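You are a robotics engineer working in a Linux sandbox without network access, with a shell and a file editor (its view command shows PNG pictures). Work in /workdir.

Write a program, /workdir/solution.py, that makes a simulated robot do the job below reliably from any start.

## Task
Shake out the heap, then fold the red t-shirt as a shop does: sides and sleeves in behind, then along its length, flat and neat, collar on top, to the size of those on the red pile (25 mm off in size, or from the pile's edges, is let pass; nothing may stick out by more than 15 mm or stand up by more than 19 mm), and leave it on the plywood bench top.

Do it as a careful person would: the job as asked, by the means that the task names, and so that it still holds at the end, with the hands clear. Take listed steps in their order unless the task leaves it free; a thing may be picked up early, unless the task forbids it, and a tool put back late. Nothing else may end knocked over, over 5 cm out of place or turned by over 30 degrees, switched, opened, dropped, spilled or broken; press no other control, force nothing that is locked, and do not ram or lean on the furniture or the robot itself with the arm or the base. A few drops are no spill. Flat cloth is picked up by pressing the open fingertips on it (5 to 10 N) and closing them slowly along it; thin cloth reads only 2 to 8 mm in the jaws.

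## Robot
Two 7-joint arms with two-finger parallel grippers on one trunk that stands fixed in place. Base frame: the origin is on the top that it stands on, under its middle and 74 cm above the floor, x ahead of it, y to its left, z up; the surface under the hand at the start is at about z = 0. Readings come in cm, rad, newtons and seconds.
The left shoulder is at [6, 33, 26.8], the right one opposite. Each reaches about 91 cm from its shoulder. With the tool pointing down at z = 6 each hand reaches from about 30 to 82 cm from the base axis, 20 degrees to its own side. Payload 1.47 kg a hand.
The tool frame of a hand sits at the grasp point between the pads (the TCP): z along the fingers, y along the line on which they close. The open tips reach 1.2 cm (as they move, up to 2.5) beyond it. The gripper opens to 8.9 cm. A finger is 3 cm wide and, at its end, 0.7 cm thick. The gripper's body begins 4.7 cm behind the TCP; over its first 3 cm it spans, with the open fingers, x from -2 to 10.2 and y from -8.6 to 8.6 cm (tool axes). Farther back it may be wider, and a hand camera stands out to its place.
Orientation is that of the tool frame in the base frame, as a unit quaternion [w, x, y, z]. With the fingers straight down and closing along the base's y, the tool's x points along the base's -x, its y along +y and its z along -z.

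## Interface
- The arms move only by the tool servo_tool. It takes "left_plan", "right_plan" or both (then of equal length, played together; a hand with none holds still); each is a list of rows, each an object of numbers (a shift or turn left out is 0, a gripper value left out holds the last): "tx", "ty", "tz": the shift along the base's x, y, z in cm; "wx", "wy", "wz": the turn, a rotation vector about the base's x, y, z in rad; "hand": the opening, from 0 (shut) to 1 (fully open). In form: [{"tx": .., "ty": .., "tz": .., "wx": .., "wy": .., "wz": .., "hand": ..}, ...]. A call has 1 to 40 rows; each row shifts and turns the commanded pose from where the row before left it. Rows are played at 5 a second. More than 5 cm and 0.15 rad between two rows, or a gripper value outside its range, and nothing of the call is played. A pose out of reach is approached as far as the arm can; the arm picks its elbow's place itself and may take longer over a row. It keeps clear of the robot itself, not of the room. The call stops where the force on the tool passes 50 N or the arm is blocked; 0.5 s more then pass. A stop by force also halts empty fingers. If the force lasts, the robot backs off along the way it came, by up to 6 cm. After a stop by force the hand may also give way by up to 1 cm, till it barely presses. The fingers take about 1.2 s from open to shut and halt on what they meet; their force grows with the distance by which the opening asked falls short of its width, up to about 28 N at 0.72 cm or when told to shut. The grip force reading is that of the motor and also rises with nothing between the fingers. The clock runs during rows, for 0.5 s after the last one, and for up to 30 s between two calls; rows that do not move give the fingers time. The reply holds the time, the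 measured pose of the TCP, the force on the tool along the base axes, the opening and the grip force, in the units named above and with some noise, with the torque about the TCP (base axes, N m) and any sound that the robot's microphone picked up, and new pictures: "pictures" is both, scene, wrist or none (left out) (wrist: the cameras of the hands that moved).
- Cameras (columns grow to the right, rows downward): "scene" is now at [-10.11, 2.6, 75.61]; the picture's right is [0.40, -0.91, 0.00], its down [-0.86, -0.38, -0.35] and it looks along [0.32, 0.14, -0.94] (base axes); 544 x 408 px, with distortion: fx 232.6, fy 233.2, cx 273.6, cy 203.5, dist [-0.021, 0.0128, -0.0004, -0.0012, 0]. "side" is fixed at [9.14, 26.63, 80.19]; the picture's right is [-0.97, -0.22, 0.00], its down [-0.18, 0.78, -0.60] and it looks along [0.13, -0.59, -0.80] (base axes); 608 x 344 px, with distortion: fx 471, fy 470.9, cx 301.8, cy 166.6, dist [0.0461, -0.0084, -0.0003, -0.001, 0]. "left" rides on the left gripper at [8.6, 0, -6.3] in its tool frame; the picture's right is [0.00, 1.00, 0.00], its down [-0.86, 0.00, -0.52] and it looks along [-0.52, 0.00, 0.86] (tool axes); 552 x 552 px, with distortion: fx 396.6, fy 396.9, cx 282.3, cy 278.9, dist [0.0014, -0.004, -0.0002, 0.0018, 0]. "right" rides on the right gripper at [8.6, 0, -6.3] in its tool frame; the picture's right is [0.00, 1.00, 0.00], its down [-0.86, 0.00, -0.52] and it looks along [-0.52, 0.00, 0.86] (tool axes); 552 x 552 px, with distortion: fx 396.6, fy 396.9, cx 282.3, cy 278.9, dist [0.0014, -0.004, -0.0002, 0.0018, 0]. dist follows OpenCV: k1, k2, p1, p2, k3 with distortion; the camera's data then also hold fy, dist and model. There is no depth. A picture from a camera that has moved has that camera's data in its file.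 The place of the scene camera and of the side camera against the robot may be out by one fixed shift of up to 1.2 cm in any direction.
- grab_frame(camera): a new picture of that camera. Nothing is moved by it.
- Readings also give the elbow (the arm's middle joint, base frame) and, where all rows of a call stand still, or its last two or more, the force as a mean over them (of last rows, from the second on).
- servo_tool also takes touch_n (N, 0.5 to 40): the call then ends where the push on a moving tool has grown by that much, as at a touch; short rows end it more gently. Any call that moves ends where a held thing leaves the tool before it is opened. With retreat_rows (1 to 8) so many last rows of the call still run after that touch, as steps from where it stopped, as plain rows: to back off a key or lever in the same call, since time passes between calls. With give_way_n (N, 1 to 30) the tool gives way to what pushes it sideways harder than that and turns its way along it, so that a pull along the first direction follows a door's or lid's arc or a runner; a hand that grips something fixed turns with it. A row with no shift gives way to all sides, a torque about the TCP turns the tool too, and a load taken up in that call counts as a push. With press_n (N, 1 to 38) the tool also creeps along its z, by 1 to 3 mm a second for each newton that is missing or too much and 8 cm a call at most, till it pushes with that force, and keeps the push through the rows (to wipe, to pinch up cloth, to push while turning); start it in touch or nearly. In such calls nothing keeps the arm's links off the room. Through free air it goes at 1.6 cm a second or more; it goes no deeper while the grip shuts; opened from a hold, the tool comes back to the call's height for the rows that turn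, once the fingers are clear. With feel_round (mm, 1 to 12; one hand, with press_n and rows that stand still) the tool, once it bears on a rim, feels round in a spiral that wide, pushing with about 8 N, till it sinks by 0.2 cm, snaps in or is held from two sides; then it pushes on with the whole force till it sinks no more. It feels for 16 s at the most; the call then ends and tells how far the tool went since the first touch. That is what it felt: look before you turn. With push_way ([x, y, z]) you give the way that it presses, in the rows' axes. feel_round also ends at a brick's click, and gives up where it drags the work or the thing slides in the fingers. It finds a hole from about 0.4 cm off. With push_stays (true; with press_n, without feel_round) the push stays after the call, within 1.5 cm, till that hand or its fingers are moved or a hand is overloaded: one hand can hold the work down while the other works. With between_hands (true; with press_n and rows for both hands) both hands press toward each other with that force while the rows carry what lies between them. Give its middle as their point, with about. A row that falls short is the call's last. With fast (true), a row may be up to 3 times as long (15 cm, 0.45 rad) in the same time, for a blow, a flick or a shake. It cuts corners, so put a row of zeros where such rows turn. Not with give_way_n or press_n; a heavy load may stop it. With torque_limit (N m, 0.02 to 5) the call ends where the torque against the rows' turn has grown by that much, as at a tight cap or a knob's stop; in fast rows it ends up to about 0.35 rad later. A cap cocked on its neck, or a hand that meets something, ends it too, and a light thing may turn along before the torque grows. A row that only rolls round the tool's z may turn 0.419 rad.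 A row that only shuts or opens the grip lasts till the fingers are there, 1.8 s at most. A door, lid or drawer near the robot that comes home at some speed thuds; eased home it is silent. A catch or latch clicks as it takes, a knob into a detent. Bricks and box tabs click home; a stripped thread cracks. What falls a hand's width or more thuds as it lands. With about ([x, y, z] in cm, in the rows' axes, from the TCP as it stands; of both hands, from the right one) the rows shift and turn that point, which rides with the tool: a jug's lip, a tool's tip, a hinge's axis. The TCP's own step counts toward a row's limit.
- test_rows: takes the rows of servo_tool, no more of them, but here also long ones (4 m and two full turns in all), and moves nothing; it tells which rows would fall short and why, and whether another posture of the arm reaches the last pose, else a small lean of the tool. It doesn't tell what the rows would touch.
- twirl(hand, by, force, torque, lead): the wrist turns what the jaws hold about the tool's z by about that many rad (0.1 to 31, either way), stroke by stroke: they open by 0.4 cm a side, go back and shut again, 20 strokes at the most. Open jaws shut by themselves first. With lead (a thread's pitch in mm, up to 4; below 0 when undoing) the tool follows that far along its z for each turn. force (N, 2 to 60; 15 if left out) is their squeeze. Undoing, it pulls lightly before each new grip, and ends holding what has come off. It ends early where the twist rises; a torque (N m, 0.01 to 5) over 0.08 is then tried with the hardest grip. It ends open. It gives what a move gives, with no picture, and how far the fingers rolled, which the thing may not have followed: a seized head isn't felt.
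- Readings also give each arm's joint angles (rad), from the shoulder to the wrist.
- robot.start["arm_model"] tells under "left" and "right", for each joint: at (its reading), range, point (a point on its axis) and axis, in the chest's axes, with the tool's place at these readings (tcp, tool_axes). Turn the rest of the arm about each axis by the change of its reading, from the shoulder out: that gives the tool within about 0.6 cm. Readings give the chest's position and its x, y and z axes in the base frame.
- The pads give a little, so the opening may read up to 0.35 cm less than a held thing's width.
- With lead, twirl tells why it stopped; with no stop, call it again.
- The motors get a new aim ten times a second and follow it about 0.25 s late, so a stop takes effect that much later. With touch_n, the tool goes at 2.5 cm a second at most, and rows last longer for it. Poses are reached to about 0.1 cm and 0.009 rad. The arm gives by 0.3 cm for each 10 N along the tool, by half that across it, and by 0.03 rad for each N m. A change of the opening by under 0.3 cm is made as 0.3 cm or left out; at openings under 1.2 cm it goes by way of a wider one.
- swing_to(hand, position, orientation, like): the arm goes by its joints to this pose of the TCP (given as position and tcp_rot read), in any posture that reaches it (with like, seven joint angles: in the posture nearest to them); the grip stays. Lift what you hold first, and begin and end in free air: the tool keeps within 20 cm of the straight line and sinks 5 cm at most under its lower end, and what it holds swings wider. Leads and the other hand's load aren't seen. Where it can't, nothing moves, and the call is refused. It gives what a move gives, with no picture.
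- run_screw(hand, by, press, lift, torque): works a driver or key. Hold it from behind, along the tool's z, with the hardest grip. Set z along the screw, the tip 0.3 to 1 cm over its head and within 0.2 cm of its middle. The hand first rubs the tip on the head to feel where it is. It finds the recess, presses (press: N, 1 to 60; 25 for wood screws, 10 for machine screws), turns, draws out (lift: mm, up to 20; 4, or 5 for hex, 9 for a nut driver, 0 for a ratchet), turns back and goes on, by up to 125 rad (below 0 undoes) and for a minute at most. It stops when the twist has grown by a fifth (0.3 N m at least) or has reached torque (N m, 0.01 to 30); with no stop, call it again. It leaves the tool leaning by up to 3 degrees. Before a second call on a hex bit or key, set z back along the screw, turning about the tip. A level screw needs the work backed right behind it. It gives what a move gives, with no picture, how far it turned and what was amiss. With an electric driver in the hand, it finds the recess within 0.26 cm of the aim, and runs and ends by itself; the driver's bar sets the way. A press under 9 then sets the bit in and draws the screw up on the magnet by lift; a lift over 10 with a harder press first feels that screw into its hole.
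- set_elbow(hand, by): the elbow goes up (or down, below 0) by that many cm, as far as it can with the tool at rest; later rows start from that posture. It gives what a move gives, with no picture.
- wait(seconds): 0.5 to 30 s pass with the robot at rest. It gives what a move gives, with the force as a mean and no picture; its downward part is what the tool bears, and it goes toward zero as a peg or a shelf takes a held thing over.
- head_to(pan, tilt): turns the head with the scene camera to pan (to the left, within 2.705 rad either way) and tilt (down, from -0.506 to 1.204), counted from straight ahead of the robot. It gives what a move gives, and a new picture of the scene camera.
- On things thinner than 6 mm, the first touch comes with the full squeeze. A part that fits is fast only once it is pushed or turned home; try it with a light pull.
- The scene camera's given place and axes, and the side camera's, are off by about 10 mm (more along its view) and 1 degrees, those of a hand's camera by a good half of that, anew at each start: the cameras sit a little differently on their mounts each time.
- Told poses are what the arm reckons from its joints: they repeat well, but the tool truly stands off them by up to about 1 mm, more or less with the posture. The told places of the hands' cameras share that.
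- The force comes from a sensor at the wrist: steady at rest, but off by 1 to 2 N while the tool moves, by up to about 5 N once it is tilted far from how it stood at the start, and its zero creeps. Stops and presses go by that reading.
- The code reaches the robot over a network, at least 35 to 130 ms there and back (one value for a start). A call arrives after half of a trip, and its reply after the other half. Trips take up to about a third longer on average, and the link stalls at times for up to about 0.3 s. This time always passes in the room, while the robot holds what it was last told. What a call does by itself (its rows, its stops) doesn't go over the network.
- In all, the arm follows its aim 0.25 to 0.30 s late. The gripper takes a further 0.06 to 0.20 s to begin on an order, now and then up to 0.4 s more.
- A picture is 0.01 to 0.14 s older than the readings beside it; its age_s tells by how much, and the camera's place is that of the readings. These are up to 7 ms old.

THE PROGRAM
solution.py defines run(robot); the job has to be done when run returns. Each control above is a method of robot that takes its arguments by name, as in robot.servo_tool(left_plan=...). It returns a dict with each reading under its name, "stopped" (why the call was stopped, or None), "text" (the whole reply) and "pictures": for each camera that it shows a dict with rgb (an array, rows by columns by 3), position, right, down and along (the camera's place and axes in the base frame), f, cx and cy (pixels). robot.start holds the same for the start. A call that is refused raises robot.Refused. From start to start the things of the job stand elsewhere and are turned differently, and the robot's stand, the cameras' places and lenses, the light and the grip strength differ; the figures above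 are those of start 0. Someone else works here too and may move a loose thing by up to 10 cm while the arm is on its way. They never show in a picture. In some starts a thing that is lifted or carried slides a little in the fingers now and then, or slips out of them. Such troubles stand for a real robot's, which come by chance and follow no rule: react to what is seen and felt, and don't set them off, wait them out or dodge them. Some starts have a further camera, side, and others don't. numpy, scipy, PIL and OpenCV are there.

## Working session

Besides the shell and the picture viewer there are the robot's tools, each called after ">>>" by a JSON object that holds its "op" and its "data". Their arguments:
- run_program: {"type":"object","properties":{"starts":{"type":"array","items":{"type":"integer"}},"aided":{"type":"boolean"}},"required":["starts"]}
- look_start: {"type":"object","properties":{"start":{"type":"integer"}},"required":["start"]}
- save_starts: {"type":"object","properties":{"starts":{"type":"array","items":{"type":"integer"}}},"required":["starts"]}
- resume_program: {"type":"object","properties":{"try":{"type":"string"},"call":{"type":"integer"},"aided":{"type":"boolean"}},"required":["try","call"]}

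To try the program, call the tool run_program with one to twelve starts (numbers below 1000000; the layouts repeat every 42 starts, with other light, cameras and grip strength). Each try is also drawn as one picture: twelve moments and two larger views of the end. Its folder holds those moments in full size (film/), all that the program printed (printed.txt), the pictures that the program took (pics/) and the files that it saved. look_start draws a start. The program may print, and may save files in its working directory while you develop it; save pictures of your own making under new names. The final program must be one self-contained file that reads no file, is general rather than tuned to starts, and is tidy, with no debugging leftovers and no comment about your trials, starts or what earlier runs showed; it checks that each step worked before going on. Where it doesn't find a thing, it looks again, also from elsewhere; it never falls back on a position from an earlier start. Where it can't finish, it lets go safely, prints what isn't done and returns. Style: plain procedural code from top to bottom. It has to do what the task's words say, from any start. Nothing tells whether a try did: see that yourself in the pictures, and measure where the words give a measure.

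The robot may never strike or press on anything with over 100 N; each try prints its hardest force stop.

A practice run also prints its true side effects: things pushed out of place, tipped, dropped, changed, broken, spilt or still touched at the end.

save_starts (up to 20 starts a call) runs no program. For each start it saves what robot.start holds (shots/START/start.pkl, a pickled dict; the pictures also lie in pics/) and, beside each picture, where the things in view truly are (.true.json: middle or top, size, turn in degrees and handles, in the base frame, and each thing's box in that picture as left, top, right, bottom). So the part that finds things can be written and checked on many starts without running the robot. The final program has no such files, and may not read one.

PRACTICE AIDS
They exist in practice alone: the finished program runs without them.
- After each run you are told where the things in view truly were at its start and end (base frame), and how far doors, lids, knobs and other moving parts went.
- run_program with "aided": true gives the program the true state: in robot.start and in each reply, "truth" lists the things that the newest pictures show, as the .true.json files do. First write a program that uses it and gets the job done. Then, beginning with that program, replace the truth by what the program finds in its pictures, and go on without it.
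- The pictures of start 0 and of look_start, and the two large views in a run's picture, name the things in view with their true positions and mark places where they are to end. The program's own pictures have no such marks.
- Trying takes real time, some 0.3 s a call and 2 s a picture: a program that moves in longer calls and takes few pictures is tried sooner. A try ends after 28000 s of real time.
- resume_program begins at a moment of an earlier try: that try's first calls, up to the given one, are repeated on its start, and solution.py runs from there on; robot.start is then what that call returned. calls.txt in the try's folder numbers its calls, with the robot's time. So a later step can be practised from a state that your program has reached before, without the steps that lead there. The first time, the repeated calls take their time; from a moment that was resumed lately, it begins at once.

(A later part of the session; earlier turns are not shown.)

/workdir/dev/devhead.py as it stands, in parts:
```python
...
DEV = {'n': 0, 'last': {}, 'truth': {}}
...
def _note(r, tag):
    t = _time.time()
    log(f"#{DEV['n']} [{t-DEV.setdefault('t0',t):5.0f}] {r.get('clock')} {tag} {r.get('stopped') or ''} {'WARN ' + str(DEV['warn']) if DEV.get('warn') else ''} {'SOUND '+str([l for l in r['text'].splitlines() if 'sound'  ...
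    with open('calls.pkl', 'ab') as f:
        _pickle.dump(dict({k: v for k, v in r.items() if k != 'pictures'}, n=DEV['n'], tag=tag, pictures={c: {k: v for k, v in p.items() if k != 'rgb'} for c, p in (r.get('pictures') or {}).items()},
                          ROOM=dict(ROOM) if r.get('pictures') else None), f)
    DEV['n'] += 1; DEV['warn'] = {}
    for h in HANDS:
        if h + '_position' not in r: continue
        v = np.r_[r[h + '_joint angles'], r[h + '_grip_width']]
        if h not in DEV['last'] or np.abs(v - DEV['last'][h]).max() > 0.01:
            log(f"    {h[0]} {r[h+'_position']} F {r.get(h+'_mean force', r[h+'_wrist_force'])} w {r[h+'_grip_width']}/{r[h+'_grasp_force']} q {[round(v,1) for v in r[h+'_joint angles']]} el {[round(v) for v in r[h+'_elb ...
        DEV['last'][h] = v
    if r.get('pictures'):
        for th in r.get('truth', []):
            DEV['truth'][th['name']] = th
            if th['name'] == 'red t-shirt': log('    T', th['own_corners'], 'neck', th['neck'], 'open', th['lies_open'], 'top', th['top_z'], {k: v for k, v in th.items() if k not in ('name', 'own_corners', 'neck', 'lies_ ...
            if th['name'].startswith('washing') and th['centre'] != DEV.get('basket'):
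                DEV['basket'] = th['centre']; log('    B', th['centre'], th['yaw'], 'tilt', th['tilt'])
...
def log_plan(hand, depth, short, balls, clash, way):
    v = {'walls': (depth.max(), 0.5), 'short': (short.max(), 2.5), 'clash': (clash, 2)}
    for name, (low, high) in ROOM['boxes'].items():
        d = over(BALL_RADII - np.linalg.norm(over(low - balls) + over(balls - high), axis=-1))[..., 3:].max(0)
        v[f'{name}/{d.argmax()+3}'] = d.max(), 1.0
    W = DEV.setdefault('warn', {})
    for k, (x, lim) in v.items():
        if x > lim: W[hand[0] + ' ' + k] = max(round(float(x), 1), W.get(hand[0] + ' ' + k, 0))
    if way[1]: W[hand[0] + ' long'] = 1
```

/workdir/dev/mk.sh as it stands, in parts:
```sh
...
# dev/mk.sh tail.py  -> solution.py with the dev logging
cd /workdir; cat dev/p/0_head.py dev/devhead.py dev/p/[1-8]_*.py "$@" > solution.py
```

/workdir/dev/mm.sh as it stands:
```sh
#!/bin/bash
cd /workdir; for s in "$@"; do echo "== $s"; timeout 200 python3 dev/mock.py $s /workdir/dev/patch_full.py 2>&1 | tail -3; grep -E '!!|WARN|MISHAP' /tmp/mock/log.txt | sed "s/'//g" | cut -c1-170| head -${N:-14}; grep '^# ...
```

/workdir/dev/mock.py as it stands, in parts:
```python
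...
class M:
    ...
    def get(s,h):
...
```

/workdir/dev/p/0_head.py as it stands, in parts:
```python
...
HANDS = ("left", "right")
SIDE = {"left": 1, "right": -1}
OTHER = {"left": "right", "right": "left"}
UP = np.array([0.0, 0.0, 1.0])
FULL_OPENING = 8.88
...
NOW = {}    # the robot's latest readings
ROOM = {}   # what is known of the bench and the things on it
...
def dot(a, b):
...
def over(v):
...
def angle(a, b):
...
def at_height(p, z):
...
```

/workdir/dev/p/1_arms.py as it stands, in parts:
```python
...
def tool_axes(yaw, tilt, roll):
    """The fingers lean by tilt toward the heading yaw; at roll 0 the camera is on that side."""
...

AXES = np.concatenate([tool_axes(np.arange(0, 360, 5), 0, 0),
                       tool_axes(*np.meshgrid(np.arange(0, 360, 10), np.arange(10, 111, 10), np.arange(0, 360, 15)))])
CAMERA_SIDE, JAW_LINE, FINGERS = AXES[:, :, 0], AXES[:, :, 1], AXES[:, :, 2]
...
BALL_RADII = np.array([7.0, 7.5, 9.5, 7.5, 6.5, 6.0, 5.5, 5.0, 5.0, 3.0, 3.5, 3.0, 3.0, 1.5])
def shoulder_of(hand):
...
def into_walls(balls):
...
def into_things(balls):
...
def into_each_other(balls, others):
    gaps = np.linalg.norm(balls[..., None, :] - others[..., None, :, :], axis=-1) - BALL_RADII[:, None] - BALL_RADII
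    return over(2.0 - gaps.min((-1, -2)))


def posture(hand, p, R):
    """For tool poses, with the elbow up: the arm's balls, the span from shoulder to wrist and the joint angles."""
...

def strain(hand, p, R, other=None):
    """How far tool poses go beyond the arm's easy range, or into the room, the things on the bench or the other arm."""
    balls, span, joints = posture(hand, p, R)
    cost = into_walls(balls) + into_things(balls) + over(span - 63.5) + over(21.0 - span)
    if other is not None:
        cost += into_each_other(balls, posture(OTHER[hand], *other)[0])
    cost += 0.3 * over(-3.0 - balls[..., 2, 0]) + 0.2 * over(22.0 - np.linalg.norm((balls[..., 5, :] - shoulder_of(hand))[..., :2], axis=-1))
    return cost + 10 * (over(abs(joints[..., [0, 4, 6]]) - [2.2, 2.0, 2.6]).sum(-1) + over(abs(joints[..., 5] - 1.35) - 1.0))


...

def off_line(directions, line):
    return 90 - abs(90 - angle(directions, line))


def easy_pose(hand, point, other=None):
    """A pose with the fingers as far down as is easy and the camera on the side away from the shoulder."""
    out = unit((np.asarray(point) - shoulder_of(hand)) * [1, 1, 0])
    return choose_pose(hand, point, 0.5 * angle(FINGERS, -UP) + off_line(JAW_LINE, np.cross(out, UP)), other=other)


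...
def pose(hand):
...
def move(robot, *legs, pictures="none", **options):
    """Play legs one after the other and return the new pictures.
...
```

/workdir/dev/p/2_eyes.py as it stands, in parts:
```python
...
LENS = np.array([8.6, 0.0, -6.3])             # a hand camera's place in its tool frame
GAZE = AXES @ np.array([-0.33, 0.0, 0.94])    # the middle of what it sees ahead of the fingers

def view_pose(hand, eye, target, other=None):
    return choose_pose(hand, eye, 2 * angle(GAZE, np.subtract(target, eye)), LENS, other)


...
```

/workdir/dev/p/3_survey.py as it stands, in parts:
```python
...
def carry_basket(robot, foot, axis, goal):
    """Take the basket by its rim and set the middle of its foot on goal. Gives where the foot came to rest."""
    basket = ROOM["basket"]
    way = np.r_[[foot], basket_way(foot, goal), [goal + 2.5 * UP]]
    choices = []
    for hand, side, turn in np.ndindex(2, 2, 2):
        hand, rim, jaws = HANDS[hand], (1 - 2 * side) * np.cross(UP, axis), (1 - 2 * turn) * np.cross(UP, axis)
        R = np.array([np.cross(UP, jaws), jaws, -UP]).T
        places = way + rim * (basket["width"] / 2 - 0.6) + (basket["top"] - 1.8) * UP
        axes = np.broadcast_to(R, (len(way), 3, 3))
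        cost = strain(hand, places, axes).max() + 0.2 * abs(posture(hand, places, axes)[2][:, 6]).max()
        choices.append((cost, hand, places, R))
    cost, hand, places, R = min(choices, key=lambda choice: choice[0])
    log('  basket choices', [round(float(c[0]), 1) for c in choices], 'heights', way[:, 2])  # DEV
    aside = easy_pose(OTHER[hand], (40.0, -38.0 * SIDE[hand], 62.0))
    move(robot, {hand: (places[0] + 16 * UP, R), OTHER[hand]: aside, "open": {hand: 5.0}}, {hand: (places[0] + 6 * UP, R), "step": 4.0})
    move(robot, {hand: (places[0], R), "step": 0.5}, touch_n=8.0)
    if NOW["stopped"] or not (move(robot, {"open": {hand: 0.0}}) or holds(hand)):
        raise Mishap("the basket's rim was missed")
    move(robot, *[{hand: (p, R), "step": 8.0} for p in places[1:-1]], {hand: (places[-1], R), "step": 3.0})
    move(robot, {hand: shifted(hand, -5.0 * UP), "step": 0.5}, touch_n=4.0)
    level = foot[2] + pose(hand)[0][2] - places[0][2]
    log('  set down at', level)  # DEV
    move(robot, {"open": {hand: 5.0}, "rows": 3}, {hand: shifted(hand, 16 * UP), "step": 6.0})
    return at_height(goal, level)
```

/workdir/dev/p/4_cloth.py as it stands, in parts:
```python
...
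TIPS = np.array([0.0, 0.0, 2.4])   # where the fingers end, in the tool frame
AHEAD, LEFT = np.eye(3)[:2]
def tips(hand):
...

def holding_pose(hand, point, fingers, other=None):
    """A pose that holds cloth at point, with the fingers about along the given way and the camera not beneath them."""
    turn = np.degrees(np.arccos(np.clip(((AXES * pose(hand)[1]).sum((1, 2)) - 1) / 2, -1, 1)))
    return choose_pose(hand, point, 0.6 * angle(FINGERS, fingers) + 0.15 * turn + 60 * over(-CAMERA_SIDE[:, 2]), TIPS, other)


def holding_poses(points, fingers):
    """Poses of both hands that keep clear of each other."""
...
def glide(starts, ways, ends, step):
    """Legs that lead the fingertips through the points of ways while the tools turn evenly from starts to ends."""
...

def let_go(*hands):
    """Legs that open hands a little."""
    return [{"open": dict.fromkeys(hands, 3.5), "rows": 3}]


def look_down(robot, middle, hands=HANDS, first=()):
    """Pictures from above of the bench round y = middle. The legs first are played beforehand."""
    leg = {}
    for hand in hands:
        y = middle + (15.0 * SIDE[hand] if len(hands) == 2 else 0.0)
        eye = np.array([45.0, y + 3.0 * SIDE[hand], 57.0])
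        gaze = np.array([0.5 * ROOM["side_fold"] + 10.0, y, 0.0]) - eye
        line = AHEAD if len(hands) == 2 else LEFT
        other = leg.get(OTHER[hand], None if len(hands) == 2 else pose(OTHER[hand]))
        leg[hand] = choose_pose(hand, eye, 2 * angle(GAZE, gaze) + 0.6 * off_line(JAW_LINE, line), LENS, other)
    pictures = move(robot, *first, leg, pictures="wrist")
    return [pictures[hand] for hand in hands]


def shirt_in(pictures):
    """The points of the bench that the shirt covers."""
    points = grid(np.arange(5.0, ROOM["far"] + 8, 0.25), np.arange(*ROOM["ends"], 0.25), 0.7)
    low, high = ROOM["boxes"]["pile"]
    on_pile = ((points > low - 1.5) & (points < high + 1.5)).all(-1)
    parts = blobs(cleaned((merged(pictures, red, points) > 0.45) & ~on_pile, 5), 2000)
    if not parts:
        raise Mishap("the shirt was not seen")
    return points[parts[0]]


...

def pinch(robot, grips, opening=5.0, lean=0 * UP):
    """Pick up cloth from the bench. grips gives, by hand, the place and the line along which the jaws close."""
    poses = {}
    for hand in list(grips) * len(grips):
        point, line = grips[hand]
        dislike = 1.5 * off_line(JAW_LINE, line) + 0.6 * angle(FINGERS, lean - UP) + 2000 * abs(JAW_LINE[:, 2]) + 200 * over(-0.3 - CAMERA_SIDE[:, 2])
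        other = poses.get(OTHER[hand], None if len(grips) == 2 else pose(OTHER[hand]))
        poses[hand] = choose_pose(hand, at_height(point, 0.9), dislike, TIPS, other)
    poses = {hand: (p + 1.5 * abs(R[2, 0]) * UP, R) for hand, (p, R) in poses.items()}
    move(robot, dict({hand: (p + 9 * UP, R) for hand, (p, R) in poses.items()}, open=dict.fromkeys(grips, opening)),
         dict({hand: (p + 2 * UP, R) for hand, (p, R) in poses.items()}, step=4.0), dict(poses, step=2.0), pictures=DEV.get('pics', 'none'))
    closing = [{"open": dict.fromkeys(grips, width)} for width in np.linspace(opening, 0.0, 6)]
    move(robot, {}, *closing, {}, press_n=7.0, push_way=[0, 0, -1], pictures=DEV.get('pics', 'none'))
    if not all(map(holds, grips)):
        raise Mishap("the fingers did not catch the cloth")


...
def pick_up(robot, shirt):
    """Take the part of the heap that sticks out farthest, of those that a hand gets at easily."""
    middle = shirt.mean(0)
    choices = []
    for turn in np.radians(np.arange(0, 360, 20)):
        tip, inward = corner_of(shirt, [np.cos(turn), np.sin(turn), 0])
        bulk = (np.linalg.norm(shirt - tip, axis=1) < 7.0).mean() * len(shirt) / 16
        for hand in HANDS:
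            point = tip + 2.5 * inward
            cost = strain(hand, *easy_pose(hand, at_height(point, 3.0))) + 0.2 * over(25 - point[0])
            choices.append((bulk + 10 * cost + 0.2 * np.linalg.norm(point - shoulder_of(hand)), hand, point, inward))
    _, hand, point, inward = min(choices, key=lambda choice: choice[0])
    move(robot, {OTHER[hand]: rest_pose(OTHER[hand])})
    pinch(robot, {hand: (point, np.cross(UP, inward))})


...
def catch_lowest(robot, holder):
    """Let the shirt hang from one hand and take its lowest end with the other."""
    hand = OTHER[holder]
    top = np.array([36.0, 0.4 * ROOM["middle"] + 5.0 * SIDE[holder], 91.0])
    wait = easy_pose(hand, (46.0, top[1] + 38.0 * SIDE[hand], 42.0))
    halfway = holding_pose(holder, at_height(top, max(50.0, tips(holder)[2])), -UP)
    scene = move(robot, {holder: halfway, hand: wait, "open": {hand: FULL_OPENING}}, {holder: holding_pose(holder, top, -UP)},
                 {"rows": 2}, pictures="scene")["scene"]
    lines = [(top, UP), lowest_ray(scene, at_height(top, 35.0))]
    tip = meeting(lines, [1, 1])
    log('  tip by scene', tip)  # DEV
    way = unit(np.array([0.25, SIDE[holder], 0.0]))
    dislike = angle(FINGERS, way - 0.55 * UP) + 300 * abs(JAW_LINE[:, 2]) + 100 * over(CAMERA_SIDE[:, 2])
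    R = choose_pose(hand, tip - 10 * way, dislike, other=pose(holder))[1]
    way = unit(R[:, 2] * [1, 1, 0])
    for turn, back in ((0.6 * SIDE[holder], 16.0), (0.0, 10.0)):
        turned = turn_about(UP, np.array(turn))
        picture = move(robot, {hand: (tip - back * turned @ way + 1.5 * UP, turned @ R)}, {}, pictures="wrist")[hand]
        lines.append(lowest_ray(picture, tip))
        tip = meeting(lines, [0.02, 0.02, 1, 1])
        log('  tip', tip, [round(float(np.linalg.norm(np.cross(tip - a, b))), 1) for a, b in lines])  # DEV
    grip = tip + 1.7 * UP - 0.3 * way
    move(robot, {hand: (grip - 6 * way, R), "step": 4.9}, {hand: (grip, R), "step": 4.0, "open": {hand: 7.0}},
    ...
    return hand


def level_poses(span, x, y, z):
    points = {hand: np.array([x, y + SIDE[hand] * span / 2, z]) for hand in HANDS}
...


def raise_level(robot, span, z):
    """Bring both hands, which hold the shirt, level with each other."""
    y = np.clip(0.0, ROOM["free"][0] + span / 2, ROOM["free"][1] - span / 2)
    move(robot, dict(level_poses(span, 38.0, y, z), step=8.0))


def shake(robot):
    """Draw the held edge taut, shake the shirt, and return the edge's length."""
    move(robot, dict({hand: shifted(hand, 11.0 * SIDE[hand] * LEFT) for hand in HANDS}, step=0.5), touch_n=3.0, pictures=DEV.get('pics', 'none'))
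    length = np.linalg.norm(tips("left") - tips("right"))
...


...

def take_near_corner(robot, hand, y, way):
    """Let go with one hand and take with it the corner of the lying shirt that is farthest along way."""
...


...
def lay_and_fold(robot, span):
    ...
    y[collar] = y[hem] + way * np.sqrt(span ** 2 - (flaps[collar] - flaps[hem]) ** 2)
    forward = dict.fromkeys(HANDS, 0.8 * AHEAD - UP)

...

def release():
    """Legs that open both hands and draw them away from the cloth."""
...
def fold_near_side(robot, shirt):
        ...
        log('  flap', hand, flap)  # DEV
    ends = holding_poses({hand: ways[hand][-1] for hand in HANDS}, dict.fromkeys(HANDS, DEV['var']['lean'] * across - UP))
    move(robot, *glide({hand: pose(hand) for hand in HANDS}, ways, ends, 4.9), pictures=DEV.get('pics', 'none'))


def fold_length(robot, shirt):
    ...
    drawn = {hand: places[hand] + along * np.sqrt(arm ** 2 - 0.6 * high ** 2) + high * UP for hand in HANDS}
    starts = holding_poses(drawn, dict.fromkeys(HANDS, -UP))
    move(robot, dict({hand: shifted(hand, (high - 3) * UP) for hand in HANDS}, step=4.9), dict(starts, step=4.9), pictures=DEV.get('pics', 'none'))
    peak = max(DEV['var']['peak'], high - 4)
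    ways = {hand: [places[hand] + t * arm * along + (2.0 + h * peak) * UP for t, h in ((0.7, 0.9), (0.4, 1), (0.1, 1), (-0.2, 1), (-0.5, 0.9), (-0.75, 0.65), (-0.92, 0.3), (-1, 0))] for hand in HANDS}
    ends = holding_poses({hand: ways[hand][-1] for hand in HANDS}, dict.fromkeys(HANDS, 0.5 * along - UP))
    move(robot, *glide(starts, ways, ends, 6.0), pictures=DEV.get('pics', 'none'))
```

```bash
cd /workdir; python3 - <<'EOF'
p='dev/p/1_arms.py'; s=open(p).read()
s=s.replace('''AXES = np.concatenate([tool_axes(np.arange(0, 360, 5), 0, 0),
                       tool_axes(*np.meshgrid(np.arange(0, 360, 10), np.arange(10, 111, 10), np.arange(0, 360, 15)))])''',
'''AXES = np.concatenate([tool_axes(np.arange(0, 360, 10), 0, 0),
                       tool_axes(*np.meshgrid(np.arange(0, 360, 15), np.arange(13, 105, 13), np.arange(0, 360, 30)))])''')
a=s.index('def strain'); b=s.index('def off_line')
s=s[:a]+'''def strain(hand, p, R):
    """How far tool poses go beyond the arm's easy range or into the room and its things; with their balls and joint angles."""
    balls, span, joints = posture(hand, p, R)
    cost = into_walls(balls) + into_things(balls) + over(span - 62.5) + over(21.0 - span)
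    cost += 0.3 * over(-3.0 - balls[..., 2, 0]) + 0.2 * over(24.0 - np.linalg.norm((balls[..., 5, :] - shoulder_of(hand))[..., :2], axis=-1))
    cost += 10 * (over(abs(joints[..., [0, 4, 6]]) - [2.2, 2.0, 2.5]).sum(-1) + over(abs(joints[..., 5] - 1.45) - 0.9))
    return cost, balls, joints


def options_at(hand, point, dislike, offset, count):
    """The best poses that bring the tool's point offset to point. dislike rates each of AXES, in degrees."""
    allowed = dislike < dislike.min() + 90
    R = AXES[allowed]
    p = np.asarray(point, float) - R @ np.asarray(offset, float)
    cost, balls, joints = strain(hand, p, R)
    cost = dislike[allowed] + 25 * cost + 3 * abs(joints[:, 6])
    best = np.argsort(cost)[:count]
    return {"p": p[best], "R": R[best], "cost": cost[best], "balls": balls[best], "joints": joints[best]}


def easiest_way(hand, stations, others, effort):
    """Which of the options to take at each station, for little strain and little joint travel, clear of the other arm."""
    before, total, links = posture(hand, *pose(hand))[2][None], np.zeros(1), []
    before[0, 6] = NOW[hand + "_joint angles"][6]
    for station, other in zip(stations, others):
        joints = station["joints"]
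        costs = total + effort * (dot(joints, joints)[:, None] - 2 * joints @ before.T + dot(before, before))
        links.append(costs.argmin(1))
        before, total = joints, costs.min(1) + station["cost"] + (0 if other is None else 25 * into_each_other(station["balls"], other))
    picks = [total.argmin()]
    for link in links[:0:-1]:
        picks.insert(0, link[picks[0]])
    return picks


def choose_poses(ways, dislikes, offset=(0, 0, 0), effort=3.0):
    """Legs that lead a point of each tool through the points of its way. dislikes holds, by hand, a rating for each point."""
    stations = {hand: [options_at(hand, *at, offset, 300) for at in zip(ways[hand], dislikes[hand])] for hand in ways}
    count = len(next(iter(ways.values())))
    balls = {hand: [None if hand in ways else posture(hand, *pose(hand))[0]] * count for hand in HANDS}
    legs = [{} for _ in range(count)]
    for hand in (list(ways) * 2)[:2 * len(ways) - 1]:
        for k, pick in enumerate(easiest_way(hand, stations[hand], balls[OTHER[hand]], effort)):
            legs[k][hand], balls[hand][k] = (stations[hand][k]["p"][pick], stations[hand][k]["R"][pick]), stations[hand][k]["balls"][pick]
    return legs


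def choose_pose(hand, point, dislike, offset=(0, 0, 0)):
    station = options_at(hand, point, dislike, offset, 100)
    pick = easiest_way(hand, [station], [None], 3.0)[0]
    return station["p"][pick], station["R"][pick]


'''+s[b:]
s=s.replace('def easy_pose(hand, point, other=None):','def easy_pose(hand, point):').replace(', other=other)',')')
s=s.replace('''    gaps = np.linalg.norm(balls[..., None, :] - others[..., None, :, :], axis=-1) - BALL_RADII[:, None] - BALL_RADII
''','''    squares = dot(balls, balls)[..., None] - 2 * balls @ np.swapaxes(others, -1, -2) + dot(others, others)[..., None, :]
    gaps = np.sqrt(over(squares)) - BALL_RADII[:, None] - BALL_RADII
''')
open(p,'w').write(s)
p='dev/p/2_eyes.py'; s=open(p).read()
s=s.replace('def view_pose(hand, eye, target, other=None):','def view_pose(hand, eye, target):').replace('LENS, other)','LENS)')
open(p,'w').write(s)
p='dev/p/3_survey.py'; s=open(p).read()
s=s.replace('''        axes = np.broadcast_to(R, (len(way), 3, 3))
        cost = strain(hand, places, axes).max() + 0.2 * abs(posture(hand, places, axes)[2][:, 6]).max()
        choices.append((cost, hand, places, R))''','''        cost, _, joints = strain(hand, places, np.broadcast_to(R, (len(way), 3, 3)))
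        choices.append((cost.max() + 0.2 * abs(joints[:, 6]).max(), hand, places, R))''')
open(p,'w').write(s)

p='dev/p/4_cloth.py'; s=open(p).read()
a=s.index('def holding_pose('); b=s.index('def let_go')
s=s[:a]+'''def holding(fingers, weight=0.3):
    """A rating of AXES for a hand that holds cloth: the fingers about along the given way, the camera not beneath them."""
    return weight * angle(FINGERS, fingers) + 40 * over(-CAMERA_SIDE[:, 2])


def lead(keys, step):
    """Legs of one row each that lead the fingertips through keys. A key holds a point by hand, and may hold a rating of AXES."""
    hands = [hand for hand in HANDS if hand in keys[0]]
    ways, dislikes = {hand: [tips(hand)] for hand in hands}, {hand: [] for hand in hands}
    for key in keys:
        count = int(max(np.linalg.norm(key[hand] - ways[hand][-1]) for hand in hands) / key.get("step", step)) + 1
        for hand in hands:
            ways[hand] += list(np.linspace(ways[hand][-1], key[hand], count + 1)[1:])
            dislikes[hand] += [key.get("rating", holding(-UP))] * count
    return [dict(leg, step=14.0) for leg in choose_poses({hand: ways[hand][1:] for hand in hands}, dislikes, TIPS, 120.0)]


'''+s[b:]
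a=s.index('def look_down'); b=s.index('def shirt_in')
s=s[:a]+'''def look_down(robot, middle, hands=HANDS, first=()):
    """Pictures from above of the bench round y = middle. The legs first are played beforehand."""
    eyes, dislikes = {}, {}
    for hand in hands:
        y = middle + (15.0 * SIDE[hand] if len(hands) == 2 else 0.0)
        eyes[hand] = [np.array([45.0, y + 3.0 * SIDE[hand], 56.0])]
        gaze = np.array([0.5 * ROOM["side_fold"] + 10.0, y, 0.0]) - eyes[hand][0]
        dislikes[hand] = [2 * angle(GAZE, gaze) + 0.6 * off_line(JAW_LINE, AHEAD if len(hands) == 2 else LEFT)]
    pictures = move(robot, *first, *choose_poses(eyes, dislikes, LENS), pictures="wrist")
    return [pictures[hand] for hand in hands]


'''+s[b:]
a=s.index('def pinch'); b=s.index('    move(robot, dict({hand: (p + 9 * UP')
s=s[:a]+'''def pinch(robot, grips, opening=5.0, then=()):
    """Pick up cloth from the bench. grips gives, by hand, the place and the line along which the jaws close.

    then holds keys, as for lead, that the hands are to go through afterward.
    """
    upright = 0.6 * angle(FINGERS, -UP) + 2000 * abs(JAW_LINE[:, 2]) + 200 * over(-0.3 - CAMERA_SIDE[:, 2])
    ways = {hand: [at_height(point, 0.9)] + [key[hand] for key in then] for hand, (point, _) in grips.items()}
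    dislikes = {hand: [upright + 1.5 * off_line(JAW_LINE, line)] + [holding(-UP)] * len(then) for hand, (_, line) in grips.items()}
    poses = {hand: (p + 1.5 * abs(R[2, 0]) * UP, R) for hand, (p, R) in choose_poses(ways, dislikes, TIPS)[0].items()}
'''+s[b:]
s=s.replace("cost = strain(hand, *easy_pose(hand, at_height(point, 3.0))) +","cost = strain(hand, *easy_pose(hand, at_height(point, 3.0)))[0] +")
s=s.replace('''    halfway = holding_pose(holder, at_height(top, max(50.0, tips(holder)[2])), -UP)
    scene = move(robot, {holder: halfway, hand: wait, "open": {hand: FULL_OPENING}}, {holder: holding_pose(holder, top, -UP)},
                 {"rows": 2}, pictures="scene")["scene"]
''','''    keys = [{holder: at_height(top, max(50.0, tips(holder)[2])), hand: wait}, {holder: top, hand: wait}]
    scene = move(robot, {"open": {hand: FULL_OPENING}}, *lead(keys, 8.0), {"rows": 2}, pictures="scene")["scene"]
''').replace('''    wait = easy_pose(hand, (46.0, top[1] + 38.0 * SIDE[hand], 42.0))
''','''    wait = np.array([46.0, top[1] + 32.0 * SIDE[hand], 36.0])
''')
s=s.replace("R = choose_pose(hand, tip - 10 * way, dislike, other=pose(holder))[1]","R = choose_pose(hand, tip - 10 * way, dislike)[1]")
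a=s.index('def level_poses'); b=s.index('def shake')
s=s[:a]+'''def level(span, x, z):
    """A key with both hands level, span apart."""
    y = np.clip(0.0, ROOM["free"][0] + span / 2, ROOM["free"][1] - span / 2)
    return {hand: np.array([x, y + SIDE[hand] * span / 2, z]) for hand in HANDS}


def raise_level(robot, span, z):
    """Bring both hands, which hold the shirt, level with each other, with room to draw it taut."""
    move(robot, *lead([level(span, 45.0, z), dict(level(span + 10, 45.0, z), step=99.0)], 8.0)[:-1])


'''+s[b:]
s=s.replace("11.0 * SIDE[hand] * LEFT","7.5 * SIDE[hand] * LEFT")
a=s.index('    y = np.clip(0.0, ROOM["free"][0] + span / 2, ROOM["free"][1] - span / 2)\n    end ='); b=s.index('def take_near_corner')
s=s[:a]+'''    keys = [level(span, 26.0, depth + 3), level(span, 33.0, depth - 7), level(span, min(64.0, ROOM["high"][0] - 7.0), depth - 34)]
    move(robot, *lead(keys, 7.0), pictures=DEV.get('pics', 'none'))
    return (keys[0]["left"][1] + keys[0]["right"][1]) / 2


'''+s[b:]
a=s.index('    forward = dict.fromkeys'); b=s.index('def release')
s=s[:a]+'''    forward = holding(0.8 * AHEAD - UP, 0.6)

    def key(x_hem, z_hem, x_collar, z_collar, shift=0.0, **more):
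        return {hem: np.array([x_hem, y[hem] + way * shift, z_hem]), collar: np.array([x_collar, y[collar] + way * shift, z_collar]), **more}

    unfolded = {hand: fold + flaps[hand] for hand in HANDS}
    stop = min(fold + 5.0, ROOM["high"][0] - 3.0)
    keys = [key(25, 65, 24, 65, 4), key(28, 58, 29, 58, 4), key(unfolded[hem] - 44, 39, unfolded[collar] - 46, 39, 3),
            key(unfolded[hem] - 17, 20, unfolded[collar] - 19, 23), key(stop, 5.0, stop, 17.0, rating=forward)]
    for t, h in ((0, 0.75), (0.5, 0.55), (0.85, 0.25), (1, 0)):
        keys.append(key(fold - t * flaps[hem], 2.0 + h * flaps[hem], fold - t * flaps[collar], 2.0 + h * flaps[collar], rating=forward, step=4.5))
    move(robot, *lead(keys, 6.5), pictures=DEV.get('pics', 'none'))


'''+s[b:]
s=s.replace('''    ends = holding_poses({hand: ways[hand][-1] for hand in HANDS}, dict.fromkeys(HANDS, DEV['var']['lean'] * across - UP))
    move(robot, *glide({hand: pose(hand) for hand in HANDS}, ways, ends, 4.9), pictures=DEV.get('pics', 'none'))
''','''    keys = [{"left": left, "right": right, "rating": holding(DEV['var']['lean'] * across - UP, 0.6)} for left, right in zip(ways["left"], ways["right"])]
    move(robot, *lead(keys, 4.9), pictures=DEV.get('pics', 'none'))
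''')
a=s.index('    starts = holding_poses(drawn')
s=s[:a]+'''    peak = max(DEV['var']['peak'], high - 4)
    keys = [{hand: at_height(tips(hand), high - 2) for hand in HANDS}, drawn, drawn]
    for t, h in ((0.5, 1), (-0.3, 1), (-0.7, 0.7), (-0.92, 0.3), (-1, 0)):
        keys.append(dict({hand: places[hand] + t * arm * along + (2.0 + h * peak) * UP for hand in HANDS}, rating=holding(0.5 * along - UP)))
    move(robot, *lead(keys, 5.0), pictures=DEV.get('pics', 'none'))
'''
open(p,'w').write(s)
p='dev/devhead.py'; s=open(p).read()
s=s.replace("    if way[1]: W","    if way[1]: W")
s=s.replace("""el {[round(v) for v in r[h+'_elbow']]}")""","""el {[round(v) for v in r[h+'_elbow']]} off {np.linalg.norm(posture(h, np.array(r[h+'_position']), Rotation.from_quat(np.roll(r[h+'_tcp_rot'], -1)).as_matrix())[0][2] - r[h+'_elbow']):.0f} tilt {np.degrees(np.arccos(-Rotation.from_quat(np.roll(r[h+'_tcp_rot'], -1)).as_matrix()[2,2])):.0f}")""")
s=s.replace("""{t-DEV.setdefault('t0',t):5.0f}]""","""{t-DEV.setdefault('t0',t):5.0f} cpu {_time.process_time():.1f}]""")
open(p,'w').write(s)
EOF
export OPENBLAS_NUM_THREADS=1; dev/mk.sh dev/x_full.py; dev/mm.sh 17 5 23 11 1;  cut -c1-150 /tmp/mock/log.txt | sed 's/ F \[[^]]*\]//' | sed -n '/head_to/,$p' | head -120
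```

```text
== 17
<string>:63: RuntimeWarning: invalid value encountered in arccos
#36 [    4 cpu 4.1] 76.9 5rows shake  WARN {l short: 3.1} 
#46 [    6 cpu 6.7] 108.3 13rows pinch<take_near_side<fold_near_side  WARN {r pile/10: 3.5} 
#47 [    6 cpu 6.8] 110.5 8rows pinch<take_near_side<fold_near_side  WARN {r pile/10: 3.5} 
#48 [    7 cpu 7.2] 113.9 14rows fold_near_side  WARN {r pile/10: 3.5} 
  !! {arms: (0.7, 10)} of 13
#50 [    7 cpu 7.5] 119.9 13rows pinch<fold_length  WARN {l clash: 5.2, r clash: 5.2} 
  !! {arms: (0.5, 7)} of 8
#51 [    7 cpu 7.6] 122.1 8rows pinch<fold_length  WARN {l clash: 5.1, r clash: 5.1} 
  !! {arms: (1.0, 23)} of 27
#52 [    8 cpu 8.5] 128.1 27rows fold_length  WARN {l clash: 8.6, r clash: 8.6, r short: 7.3} 
  !! {arms: (1.5, 5)} of 16
#53 [    8 cpu 8.7] 131.9 16rows look_down  WARN {l clash: 8.3, r clash: 8.3} 
#54 [    8 cpu 8.7] 131.9 grab_frame    
== 5
<string>:63: RuntimeWarning: invalid value encountered in arccos
  !! {arms: (1.4, 7)} of 11
#39 [    4 cpu 4.4] 82.7 11rows pinch<take_near_corner  WARN {l clash: 4.7, r clash: 4.7} 
#46 [    6 cpu 6.4] 105.7 11rows pinch<take_near_side<fold_near_side  WARN {l pole/4: 1.3} 
#47 [    6 cpu 6.5] 107.9 8rows pinch<take_near_side<fold_near_side  WARN {l pole/4: 1.3} 
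#50 [    7 cpu 7.2] 116.3 10rows pinch<fold_length  WARN {l basket/12: 1.7} 
#51 [    7 cpu 7.2] 118.5 8rows pinch<fold_length  WARN {l basket/12: 1.7} 
#52 [    8 cpu 8.2] 125.3 31rows fold_length  WARN {l basket/12: 1.6} 
#54 [    8 cpu 8.4] 128.3 grab_frame    
== 23
  !! {arms: (1.3, 5)} of 11
#39 [    4 cpu 4.5] 82.7 11rows pinch<take_near_corner  WARN {l clash: 9.0, r clash: 9.0} 
#43 [    5 cpu 5.1] 91.9 5rows shake  WARN {r short: 3.5} 
MISHAP the left arm has no room
#53 [    8 cpu 8.5] 125.3 2rows   WARN {l clash: 2.7, r clash: 2.7, l walls: 2.2} 
MISHAP the left arm has no room
#79 [   14 cpu 14.4] 192.7 2rows   WARN {l walls: 2.9} 
#79 [   14 cpu 14.4] 192.7 2rows   WARN {'l walls': 2.9} 
== 11
#12 [    1 cpu 1.0] 26.0 13rows carry_basket  WARN {l heap/10: 3.2} 
#13 [    1 cpu 1.0] 26.8 1rows carry_basket  WARN {l heap/10: 3.3} 
#14 [    1 cpu 1.2] 31.6 21rows carry_basket  WARN {l heap/12: 1.0} 
#36 [    4 cpu 3.9] 74.3 5rows shake  WARN {r short: 3.3} 
#54 [    8 cpu 8.5] 125.9 grab_frame    
== 1
<string>:63: RuntimeWarning: invalid value encountered in arccos
#31 [    3 cpu 3.4] 68.3 12rows catch_lowest<catch_lowest  WARN {r long: 1} 
#36 [    4 cpu 3.9] 78.1 5rows shake  WARN {l short: 3.2} 
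#54 [    8 cpu 8.3] 129.9 grab_frame    
#19 [    1 cpu 1.5] 41.9 head_to    
    T [[8.8, -6.1, 0.2], [12.0, -8.0, 0.2], [9.0, -14.3, 3.0], [9.1, -13.0, 0.4]] neck [24.5, -12.5, 7.9] open 0.13 top 14.1 
STATE 41.9 [] any
#20 [    1 cpu 1.6] 44.3 9rows look_down   
    l [44.98, 18.93, 46.58] w 0.4/0 q [0.4, -0.2, -0.3, 1.7, 0.4, 1.6, -1.4] el [5, 35, 56] off 2 tilt 26
    r [45.01, -26.93, 46.57] w 0.4/0 q [-0.6, -0.2, 0.4, 1.6, 0.5, 1.8, -1.7] el [5, -30, 56] off 3 tilt 26
    T [[8.8, -6.1, 0.2], [12.0, -8.0, 0.2], [9.0, -14.3, 3.0], [9.1, -13.0, 0.4]] neck [24.5, -12.5, 7.9] open 0.13 top 14.1 
#21 [    2 cpu 2.0] 45.9 5rows pick_up   
    l [42.98, 30.98, 33.98] w 0.4/0 q [0.1, -0.4, -0.1, 2.1, -0.0, 1.4, 0.1] el [0, 34, 56] off 1 tilt 0
    T [[8.8, -6.1, 0.2], [12.0, -8.0, 0.2], [9.0, -14.3, 3.0], [9.1, -13.0, 0.4]] neck [24.5, -12.5, 7.9] open 0.13 top 14.1 
#22 [    2 cpu 2.0] 48.3 9rows pinch<pick_up   
    r [26.39, -16.61, 3.55] w 5.0/0 q [-0.2, -0.2, 0.8, 2.9, 0.7, 0.7, -2.6] el [3, -28, 56] off 5 tilt 13
    T [[8.8, -6.1, 0.2], [12.0, -8.0, 0.2], [9.0, -14.3, 3.0], [9.1, -13.0, 0.4]] neck [24.5, -12.5, 7.9] open 0.13 top 14.1 
#23 [    2 cpu 2.1] 50.5 8rows pinch<pick_up   
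    r [26.39, -16.61, 3.55] w 0.4/25 q [-0.2, -0.2, 0.8, 2.9, 0.7, 0.7, -2.6] el [3, -28, 56] off 5 tilt 13
    T [[8.8, -6.1, 0.2], [12.0, -8.0, 0.2], [9.0, -14.3, 3.0], [9.1, -13.0, 0.4]] neck [24.5, -12.5, 7.9] open 0.13 top 14.1 
STATE 50.5 ['right'] any
#24 [    2 cpu 2.6] 54.5 17rows catch_lowest<catch_lowest   
    l [46.0, 23.78, 38.4] w 8.88/0 q [0.2, -0.2, 0.0, 1.8, 0.0, 1.5, 0.1] el [5, 33, 57] off 0 tilt 0
    r [36.0, -10.53, 90.41] w 0.4/25 q [-0.2, -0.2, 0.1, 1.3, 1.8, 1.5, -2.1] el [4, -32, 56] off 1 tilt 104
    T [[8.8, -6.1, 0.2], [12.0, -8.0, 0.2], [9.0, -14.3, 3.0], [9.1, -13.0, 0.4]] neck [24.5, -12.5, 7.9] open 0.13 top 14.1 
  tip by scene [35.2 -7.6 46.7]
#25 [    2 cpu 2.7] 56.1 5rows catch_lowest<catch_lowest   
    l [47.32, 2.78, 48.24] w 8.88/0 q [0.2, 0.6, 0.1, 0.7, 0.9, 2.2, 1.4] el [27, 28, 48] off 0 tilt 52
    T [[8.8, -6.1, 0.2], [12.0, -8.0, 0.2], [9.0, -14.3, 3.0], [9.1, -13.0, 0.4]] neck [24.5, -12.5, 7.9] open 0.13 top 14.1 
  tip [36.3 -5.9 43.5] [2.3, 2.5, 0.0]
#26 [    2 cpu 2.7] 57.3 3rows catch_lowest<catch_lowest   
    l [38.86, 3.72, 45.02] w 8.88/0 q [0.3, -0.3, 0.0, 2.0, 0.9, 1.5, 1.5] el [3, 34, 56] off 0 tilt 52
    T [[8.8, -6.1, 0.2], [12.0, -8.0, 0.2], [9.0, -14.3, 3.0], [9.1, -13.0, 0.4]] neck [24.5, -12.5, 7.9] open 0.13 top 14.1 
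  tip [37.  -3.3 45. ] [5.0, 0.1, 0.0, 0.1]
#27 [    2 cpu 2.7] 58.7 4rows catch_lowest<catch_lowest   
    l [37.05, -3.0, 46.68] w 0.4/25 q [0.3, -0.3, 0.1, 1.9, 0.9, 1.4, 1.6] el [4, 33, 56] off 1 tilt 52
    T [[8.8, -6.1, 0.2], [12.0, -8.0, 0.2], [9.0, -14.3, 3.0], [9.1, -13.0, 0.4]] neck [24.5, -12.5, 7.9] open 0.13 top 14.1 
  span 45.915818860381805
STATE 58.7 ['left', 'right'] any
#28 [    3 cpu 3.0] 61.1 9rows raise_level   
    l [44.25, 22.27, 67.87] w 0.4/25 q [0.1, -0.1, -0.2, 1.0, 0.6, 1.9, 0.7] el [8, 34, 57] off 1 tilt 39
    r [44.51, -22.8, 67.5] w 0.4/25 q [-0.3, -0.1, 0.0, 1.2, 1.0, 1.9, -2.2] el [8, -34, 57] off 0 tilt 52
    T [[8.8, -6.1, 0.2], [12.0, -8.0, 0.2], [9.0, -14.3, 3.0], [9.1, -13.0, 0.4]] neck [24.5, -12.5, 7.9] open 0.13 top 14.1 
#29 [    3 cpu 3.0] 62.3 3rows    
    r [44.51, -22.8, 67.5] w 3.5/0 q [-0.3, -0.1, 0.0, 1.2, 1.0, 1.9, -2.2] el [8, -34, 57] off 0 tilt 52
    T [[8.8, -6.1, 0.2], [12.0, -8.0, 0.2], [9.0, -14.3, 3.0], [9.1, -13.0, 0.4]] neck [24.5, -12.5, 7.9] open 0.13 top 14.1 
STATE 62.3 ['left'] any
#30 [    3 cpu 3.3] 65.3 12rows catch_lowest<catch_lowest   
    l [36.0, 4.12, 90.43] w 0.4/25 q [0.4, -0.2, -0.1, 1.2, 1.6, 1.2, 0.5] el [5, 34, 57] off 1 tilt 104
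    r [45.99, -30.2, 38.4] w 8.88/0 q [-0.3, -0.3, 0.3, 1.8, 0.1, 1.5, -2.4] el [4, -31, 56] off 2 tilt 0
    T [[8.8, -6.1, 0.2], [12.0, -8.0, 0.2], [9.0, -14.3, 3.0], [9.1, -13.0, 0.4]] neck [24.5, -12.5, 7.9] open 0.13 top 14.1 
  tip by scene [37.5  0.8 20.9]
#31 [    3 cpu 3.4] 68.3 12rows catch_lowest<catch_lowest  WARN {'r long': 1} 
    r [46.54, -12.49, 22.34] w 8.88/0 q [-0.3, 0.4, 0.3, 1.9, 0.8, 1.6, 0.8] el [22, -35, 52] off 3 tilt 65
    T [[8.8, -6.1, 0.2], [12.0, -8.0, 0.2], [9.0, -14.3, 3.0], [9.1, -13.0, 0.4]] neck [24.5, -12.5, 7.9] open 0.13 top 14.1 
  tip [37.8 -0.1 18.9] [2.6, 2.1, 0.0]
#32 [    3 cpu 3.4] 69.5 3rows catch_lowest<catch_lowest   
    r [37.78, -10.13, 20.4] w 8.88/0 q [-0.3, -0.2, 0.4, 2.7, 1.4, 1.3, 0.8] el [4, -31, 56] off 3 tilt 65
    T [[8.8, -6.1, 0.2], [12.0, -8.0, 0.2], [9.0, -14.3, 3.0], [9.1, -13.0, 0.4]] neck [24.5, -12.5, 7.9] open 0.13 top 14.1 
  tip [37.  -3.1 20. ] [5.0, 0.1, 0.0, 0.1]
#33 [    3 cpu 3.5] 70.9 4rows catch_lowest<catch_lowest   
    r [37.01, -3.41, 21.68] w 0.4/25 q [-0.2, -0.3, 0.5, 2.6, 1.6, 1.1, 0.8] el [3, -30, 56] off 4 tilt 65
    T [[8.8, -6.1, 0.2], [12.0, -8.0, 0.2], [9.0, -14.3, 3.0], [9.1, -13.0, 0.4]] neck [24.5, -12.5, 7.9] open 0.13 top 14.1 
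  span 70.41721165063079
STATE 70.9 ['left', 'right'] ends
#34 [    3 cpu 3.8] 74.3 14rows raise_level   
    l [44.69, 33.74, 60.13] w 0.4/25 q [0.1, 0.0, -0.5, 0.9, 0.6, 2.2, 0.2] el [12, 35, 56] off 0 tilt 26
    r [44.25, -31.94, 60.16] w 0.4/25 q [-0.4, -0.3, 0.5, 1.3, -0.2, 1.8, -0.2] el [4, -30, 56] off 4 tilt 26
    T [[8.8, -6.1, 0.2], [12.0, -8.0, 0.2], [9.0, -14.3, 3.0], [9.1, -13.0, 0.4]] neck [24.5, -12.5, 7.9] open 0.13 top 14.1 
#35 [    4 cpu 3.9] 76.5 15rows shake   
    l [44.69, 37.74, 60.13] w 0.4/25 q [-0.0, 0.1, -0.5, 0.8, 0.7, 2.3, 0.1] el [14, 36, 55] off 1 tilt 26
    r [44.25, -35.94, 60.16] w 0.4/25 q [-0.4, -0.3, 0.4, 1.3, -0.2, 1.8, -0.3] el [3, -30, 56] off 3 tilt 26
    T [[8.8, -6.1, 0.2], [12.0, -8.0, 0.2], [9.0, -14.3, 3.0], [9.1, -13.0, 0.4]] neck [24.5, -12.5, 7.9] open 0.13 top 14.1 
#36 [    4 cpu 3.9] 78.1 5rows shake  WARN {'l short': 3.2} 
    l [44.69, 36.74, 60.13] w 0.4/25 q [0.1, 0.1, -0.7, 0.8, 0.7, 2.2, 0.1] el [14, 35, 55] off 1 tilt 26
    r [44.25, -34.94, 60.16] w 0.4/25 q [-0.4, -0.3, 0.4, 1.3, -0.2, 1.8, -0.3] el [4, -30, 56] off 4 tilt 26
    T [[8.8, -6.1, 0.2], [12.0, -8.0, 0.2], [9.0, -14.3, 3.0], [9.1, -13.0, 0.4]] neck [24.5, -12.5, 7.9] open 0.13 top 14.1 
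  length 73.40771197169131
#37 [    4 cpu 4.4] 81.3 13rows lay_across   
    l [64.01, 35.72, 12.41] w 0.4/25 q [0.3, 0.5, -0.4, 1.7, 0.2, 1.0, -1.3] el [24, 29, 50] off 4 tilt 0
    r [63.99, -35.71, 12.41] w 0.4/25 q [-0.3, 0.5, 0.3, 1.7, -0.1, 1.0, -1.0] el [24, -36, 50] off 3 tilt 0
    T [[8.8, -6.1, 0.2], [12.0, -8.0, 0.2], [9.0, -14.3, 3.0], [9.1, -13.0, 0.4]] neck [24.5, -12.5, 7.9] open 0.13 top 14.1 
#38 [    4 cpu 4.5] 84.1 11rows look_down<take_near_corner   
    l [38.05, 3.02, 47.91] w 3.5/0 q [0.8, -0.2, 0.1, 1.5, -0.2, 1.6, 0.8] el [6, 32, 57] off 0 tilt 13
    T [[8.8, -6.1, 0.2], [12.0, -8.0, 0.2], [9.0, -14.3, 3.0], [9.1, -13.0, 0.4]] neck [24.5, -12.5, 7.9] open 0.13 top 14.1 
  corner [ 24.1 -10.    0. ] [ 0.9  0.3 -0. ]
#39 [    4 cpu 4.6] 86.3 8rows pinch<take_near_corner   
    l [26.75, -9.08, 3.31] w 4.5/0 q [0.9, 0.3, 0.2, 2.2, -0.1, 0.6, 1.6] el [14, 21, 53] off 2 tilt nan
    T [[8.8, -6.1, 0.2], [12.0, -8.0, 0.2], [9.0, -14.3, 3.0], [9.1, -13.0, 0.4]] neck [24.5, -12.5, 7.9] open 0.13 top 14.1 
#40 [    4 cpu 4.6] 88.5 8rows pinch<take_near_corner   
    l [26.75, -9.08, 3.31] w 0.4/25 q [0.9, 0.3, 0.2, 2.2, -0.1, 0.6, 1.6] el [14, 21, 53] off 2 tilt 0
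    T [[8.8, -6.1, 0.2], [12.0, -8.0, 0.2], [9.0, -14.3, 3.0], [9.1, -13.0, 0.4]] neck [24.5, -12.5, 7.9] open 0.13 top 14.1 
STATE 88.5 ['left', 'right'] side
#41 [    5 cpu 5.1] 91.1 10rows raise_level   
    l [43.39, 19.57, 71.49] w 0.4/25 q [0.7, -0.1, 0.2, 1.1, -0.9, 1.8, 0.4] el [6, 31, 57] off 1 tilt 52
    r [44.04, -22.15, 71.49] w 0.4/25 q [-0.3, -0.2, 0.1, 1.1, 0.9, 1.8, -0.4] el [5, -32, 57] off 0 tilt 52
    T [[8.8, -6.1, 0.2], [12.0, -8.0, 0.2], [9.0, -14.3, 3.0], [9.1, -13.0, 0.4]] neck [24.5, -12.5, 7.9] open 0.13 top 14.1 
#42 [    5 cpu 5.1] 93.3 15rows shake   
    l [43.39, 23.57, 71.49] w 0.4/25 q [0.6, -0.2, 0.1, 1.2, -0.8, 1.8, 0.4] el [4, 34, 57] off 1 tilt 52
    r [44.04, -26.15, 71.49] w 0.4/25 q [-0.4, -0.2, -0.0, 1.1, 1.0, 1.9, -0.5] el [7, -33, 57] off 0 tilt 52
    T [[8.8, -6.1, 0.2], [12.0, -8.0, 0.2], [9.0, -14.3, 3.0], [9.1, -13.0, 0.4]] neck [24.5, -12.5, 7.9] open 0.13 top 14.1 
#43 [    5 cpu 5.2] 94.9 5rows shake   
    l [43.39, 22.57, 71.49] w 0.4/25 q [0.6, -0.2, 0.1, 1.1, -0.9, 1.8, 0.4] el [5, 33, 57] off 1 tilt 52
    r [44.04, -25.15, 71.49] w 0.4/25 q [-0.3, -0.2, -0.0, 1.1, 0.9, 1.8, -0.4] el [6, -33, 57] off 0 tilt 52
    T [[8.8, -6.1, 0.2], [12.0, -8.0, 0.2], [9.0, -14.3, 3.0], [9.1, -13.0, 0.4]] neck [24.5, -12.5, 7.9] open 0.13 top 14.1 
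  length 49.02780066935843
#44 [    6 cpu 6.3] 102.5 35rows lay_and_fold   
    l [47.97, 7.93, 3.84] w 0.4/25 q [1.0, 0.4, -0.3, 2.3, -1.1, 0.6, 0.7] el [16, 21, 52] off 3 tilt 39
    r [56.67, -38.47, 3.45] w 0.4/25 q [-0.5, 0.4, 0.3, 2.3, 2.0, 0.6, -1.1] el [21, -40, 52] off 3 tilt 52
    T [[8.8, -6.1, 0.2], [12.0, -8.0, 0.2], [9.0, -14.3, 3.0], [9.1, -13.0, 0.4]] neck [24.5, -12.5, 7.9] open 0.13 top 14.1 
#45 [    6 cpu 6.4] 105.9 14rows look_down   
    l [44.98, 14.99, 46.59] w 3.5/0 q [1.2, -0.3, -0.8, 1.7, 0.2, 1.5, -1.1] el [7, 40, 56] off 8 tilt 26
    r [44.98, -31.02, 46.58] w 3.5/0 q [-0.4, -0.2, 0.2, 1.6, 0.5, 1.8, -1.8] el [6, -32, 57] off 1 tilt 26
    T [[8.8, -6.1, 0.2], [12.0, -8.0, 0.2], [9.0, -14.3, 3.0], [9.1, -13.0, 0.4]] neck [24.5, -12.5, 7.9] open 0.13 top 14.1 
  near corner right [ 29.1 -38.9   0. ] [ 0.7  0.7 -0. ] across 35.91666663074999 along -38.91666662775004
  near corner left [19.1 11.   0. ] [ 0.9 -0.3 -0. ] across 45.87499995412504 along 10.999999988999946
#46 [    6 cpu 6.5] 108.1 8rows pinch<take_near_side<fold_near_side   
    l [21.08, 9.64, 3.59] w 4.5/0 q [1.2, -0.1, -0.1, 2.8, -0.2, 0.7, -0.4] el [8, 31, 56] off 0 tilt 13
    r [30.48, -38.27, 3.73] w 4.5/0 q [-0.5, -0.1, 0.0, 2.8, 0.6, 0.8, -2.6] el [7, -34, 57] off 0 tilt 26
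    T [[8.8, -6.1, 0.2], [12.0, -8.0, 0.2], [9.0, -14.3, 3.0], [9.1, -13.0, 0.4]] neck [24.5, -12.5, 7.9] open 0.13 top 14.1 
#47 [    6 cpu 6.6] 110.3 8rows pinch<take_near_side<fold_near_side   
    l [21.08, 9.64, 3.59] w 0.4/25 q [1.2, -0.1, -0.1, 2.8, -0.2, 0.7, -0.4] el [8, 31, 56] off 0 tilt 13
    r [30.48, -38.27, 3.73] w 0.4/25 q [-0.5, -0.1, 0.0, 2.8, 0.6, 0.8, -2.6] el [7, -34, 57] off 0 tilt 26
    T [[8.8, -6.1, 0.2], [12.0, -8.0, 0.2], [9.0, -14.3, 3.0], [9.1, -13.0, 0.4]] neck [24.5, -12.5, 7.9] open 0.13 top 14.1 
```

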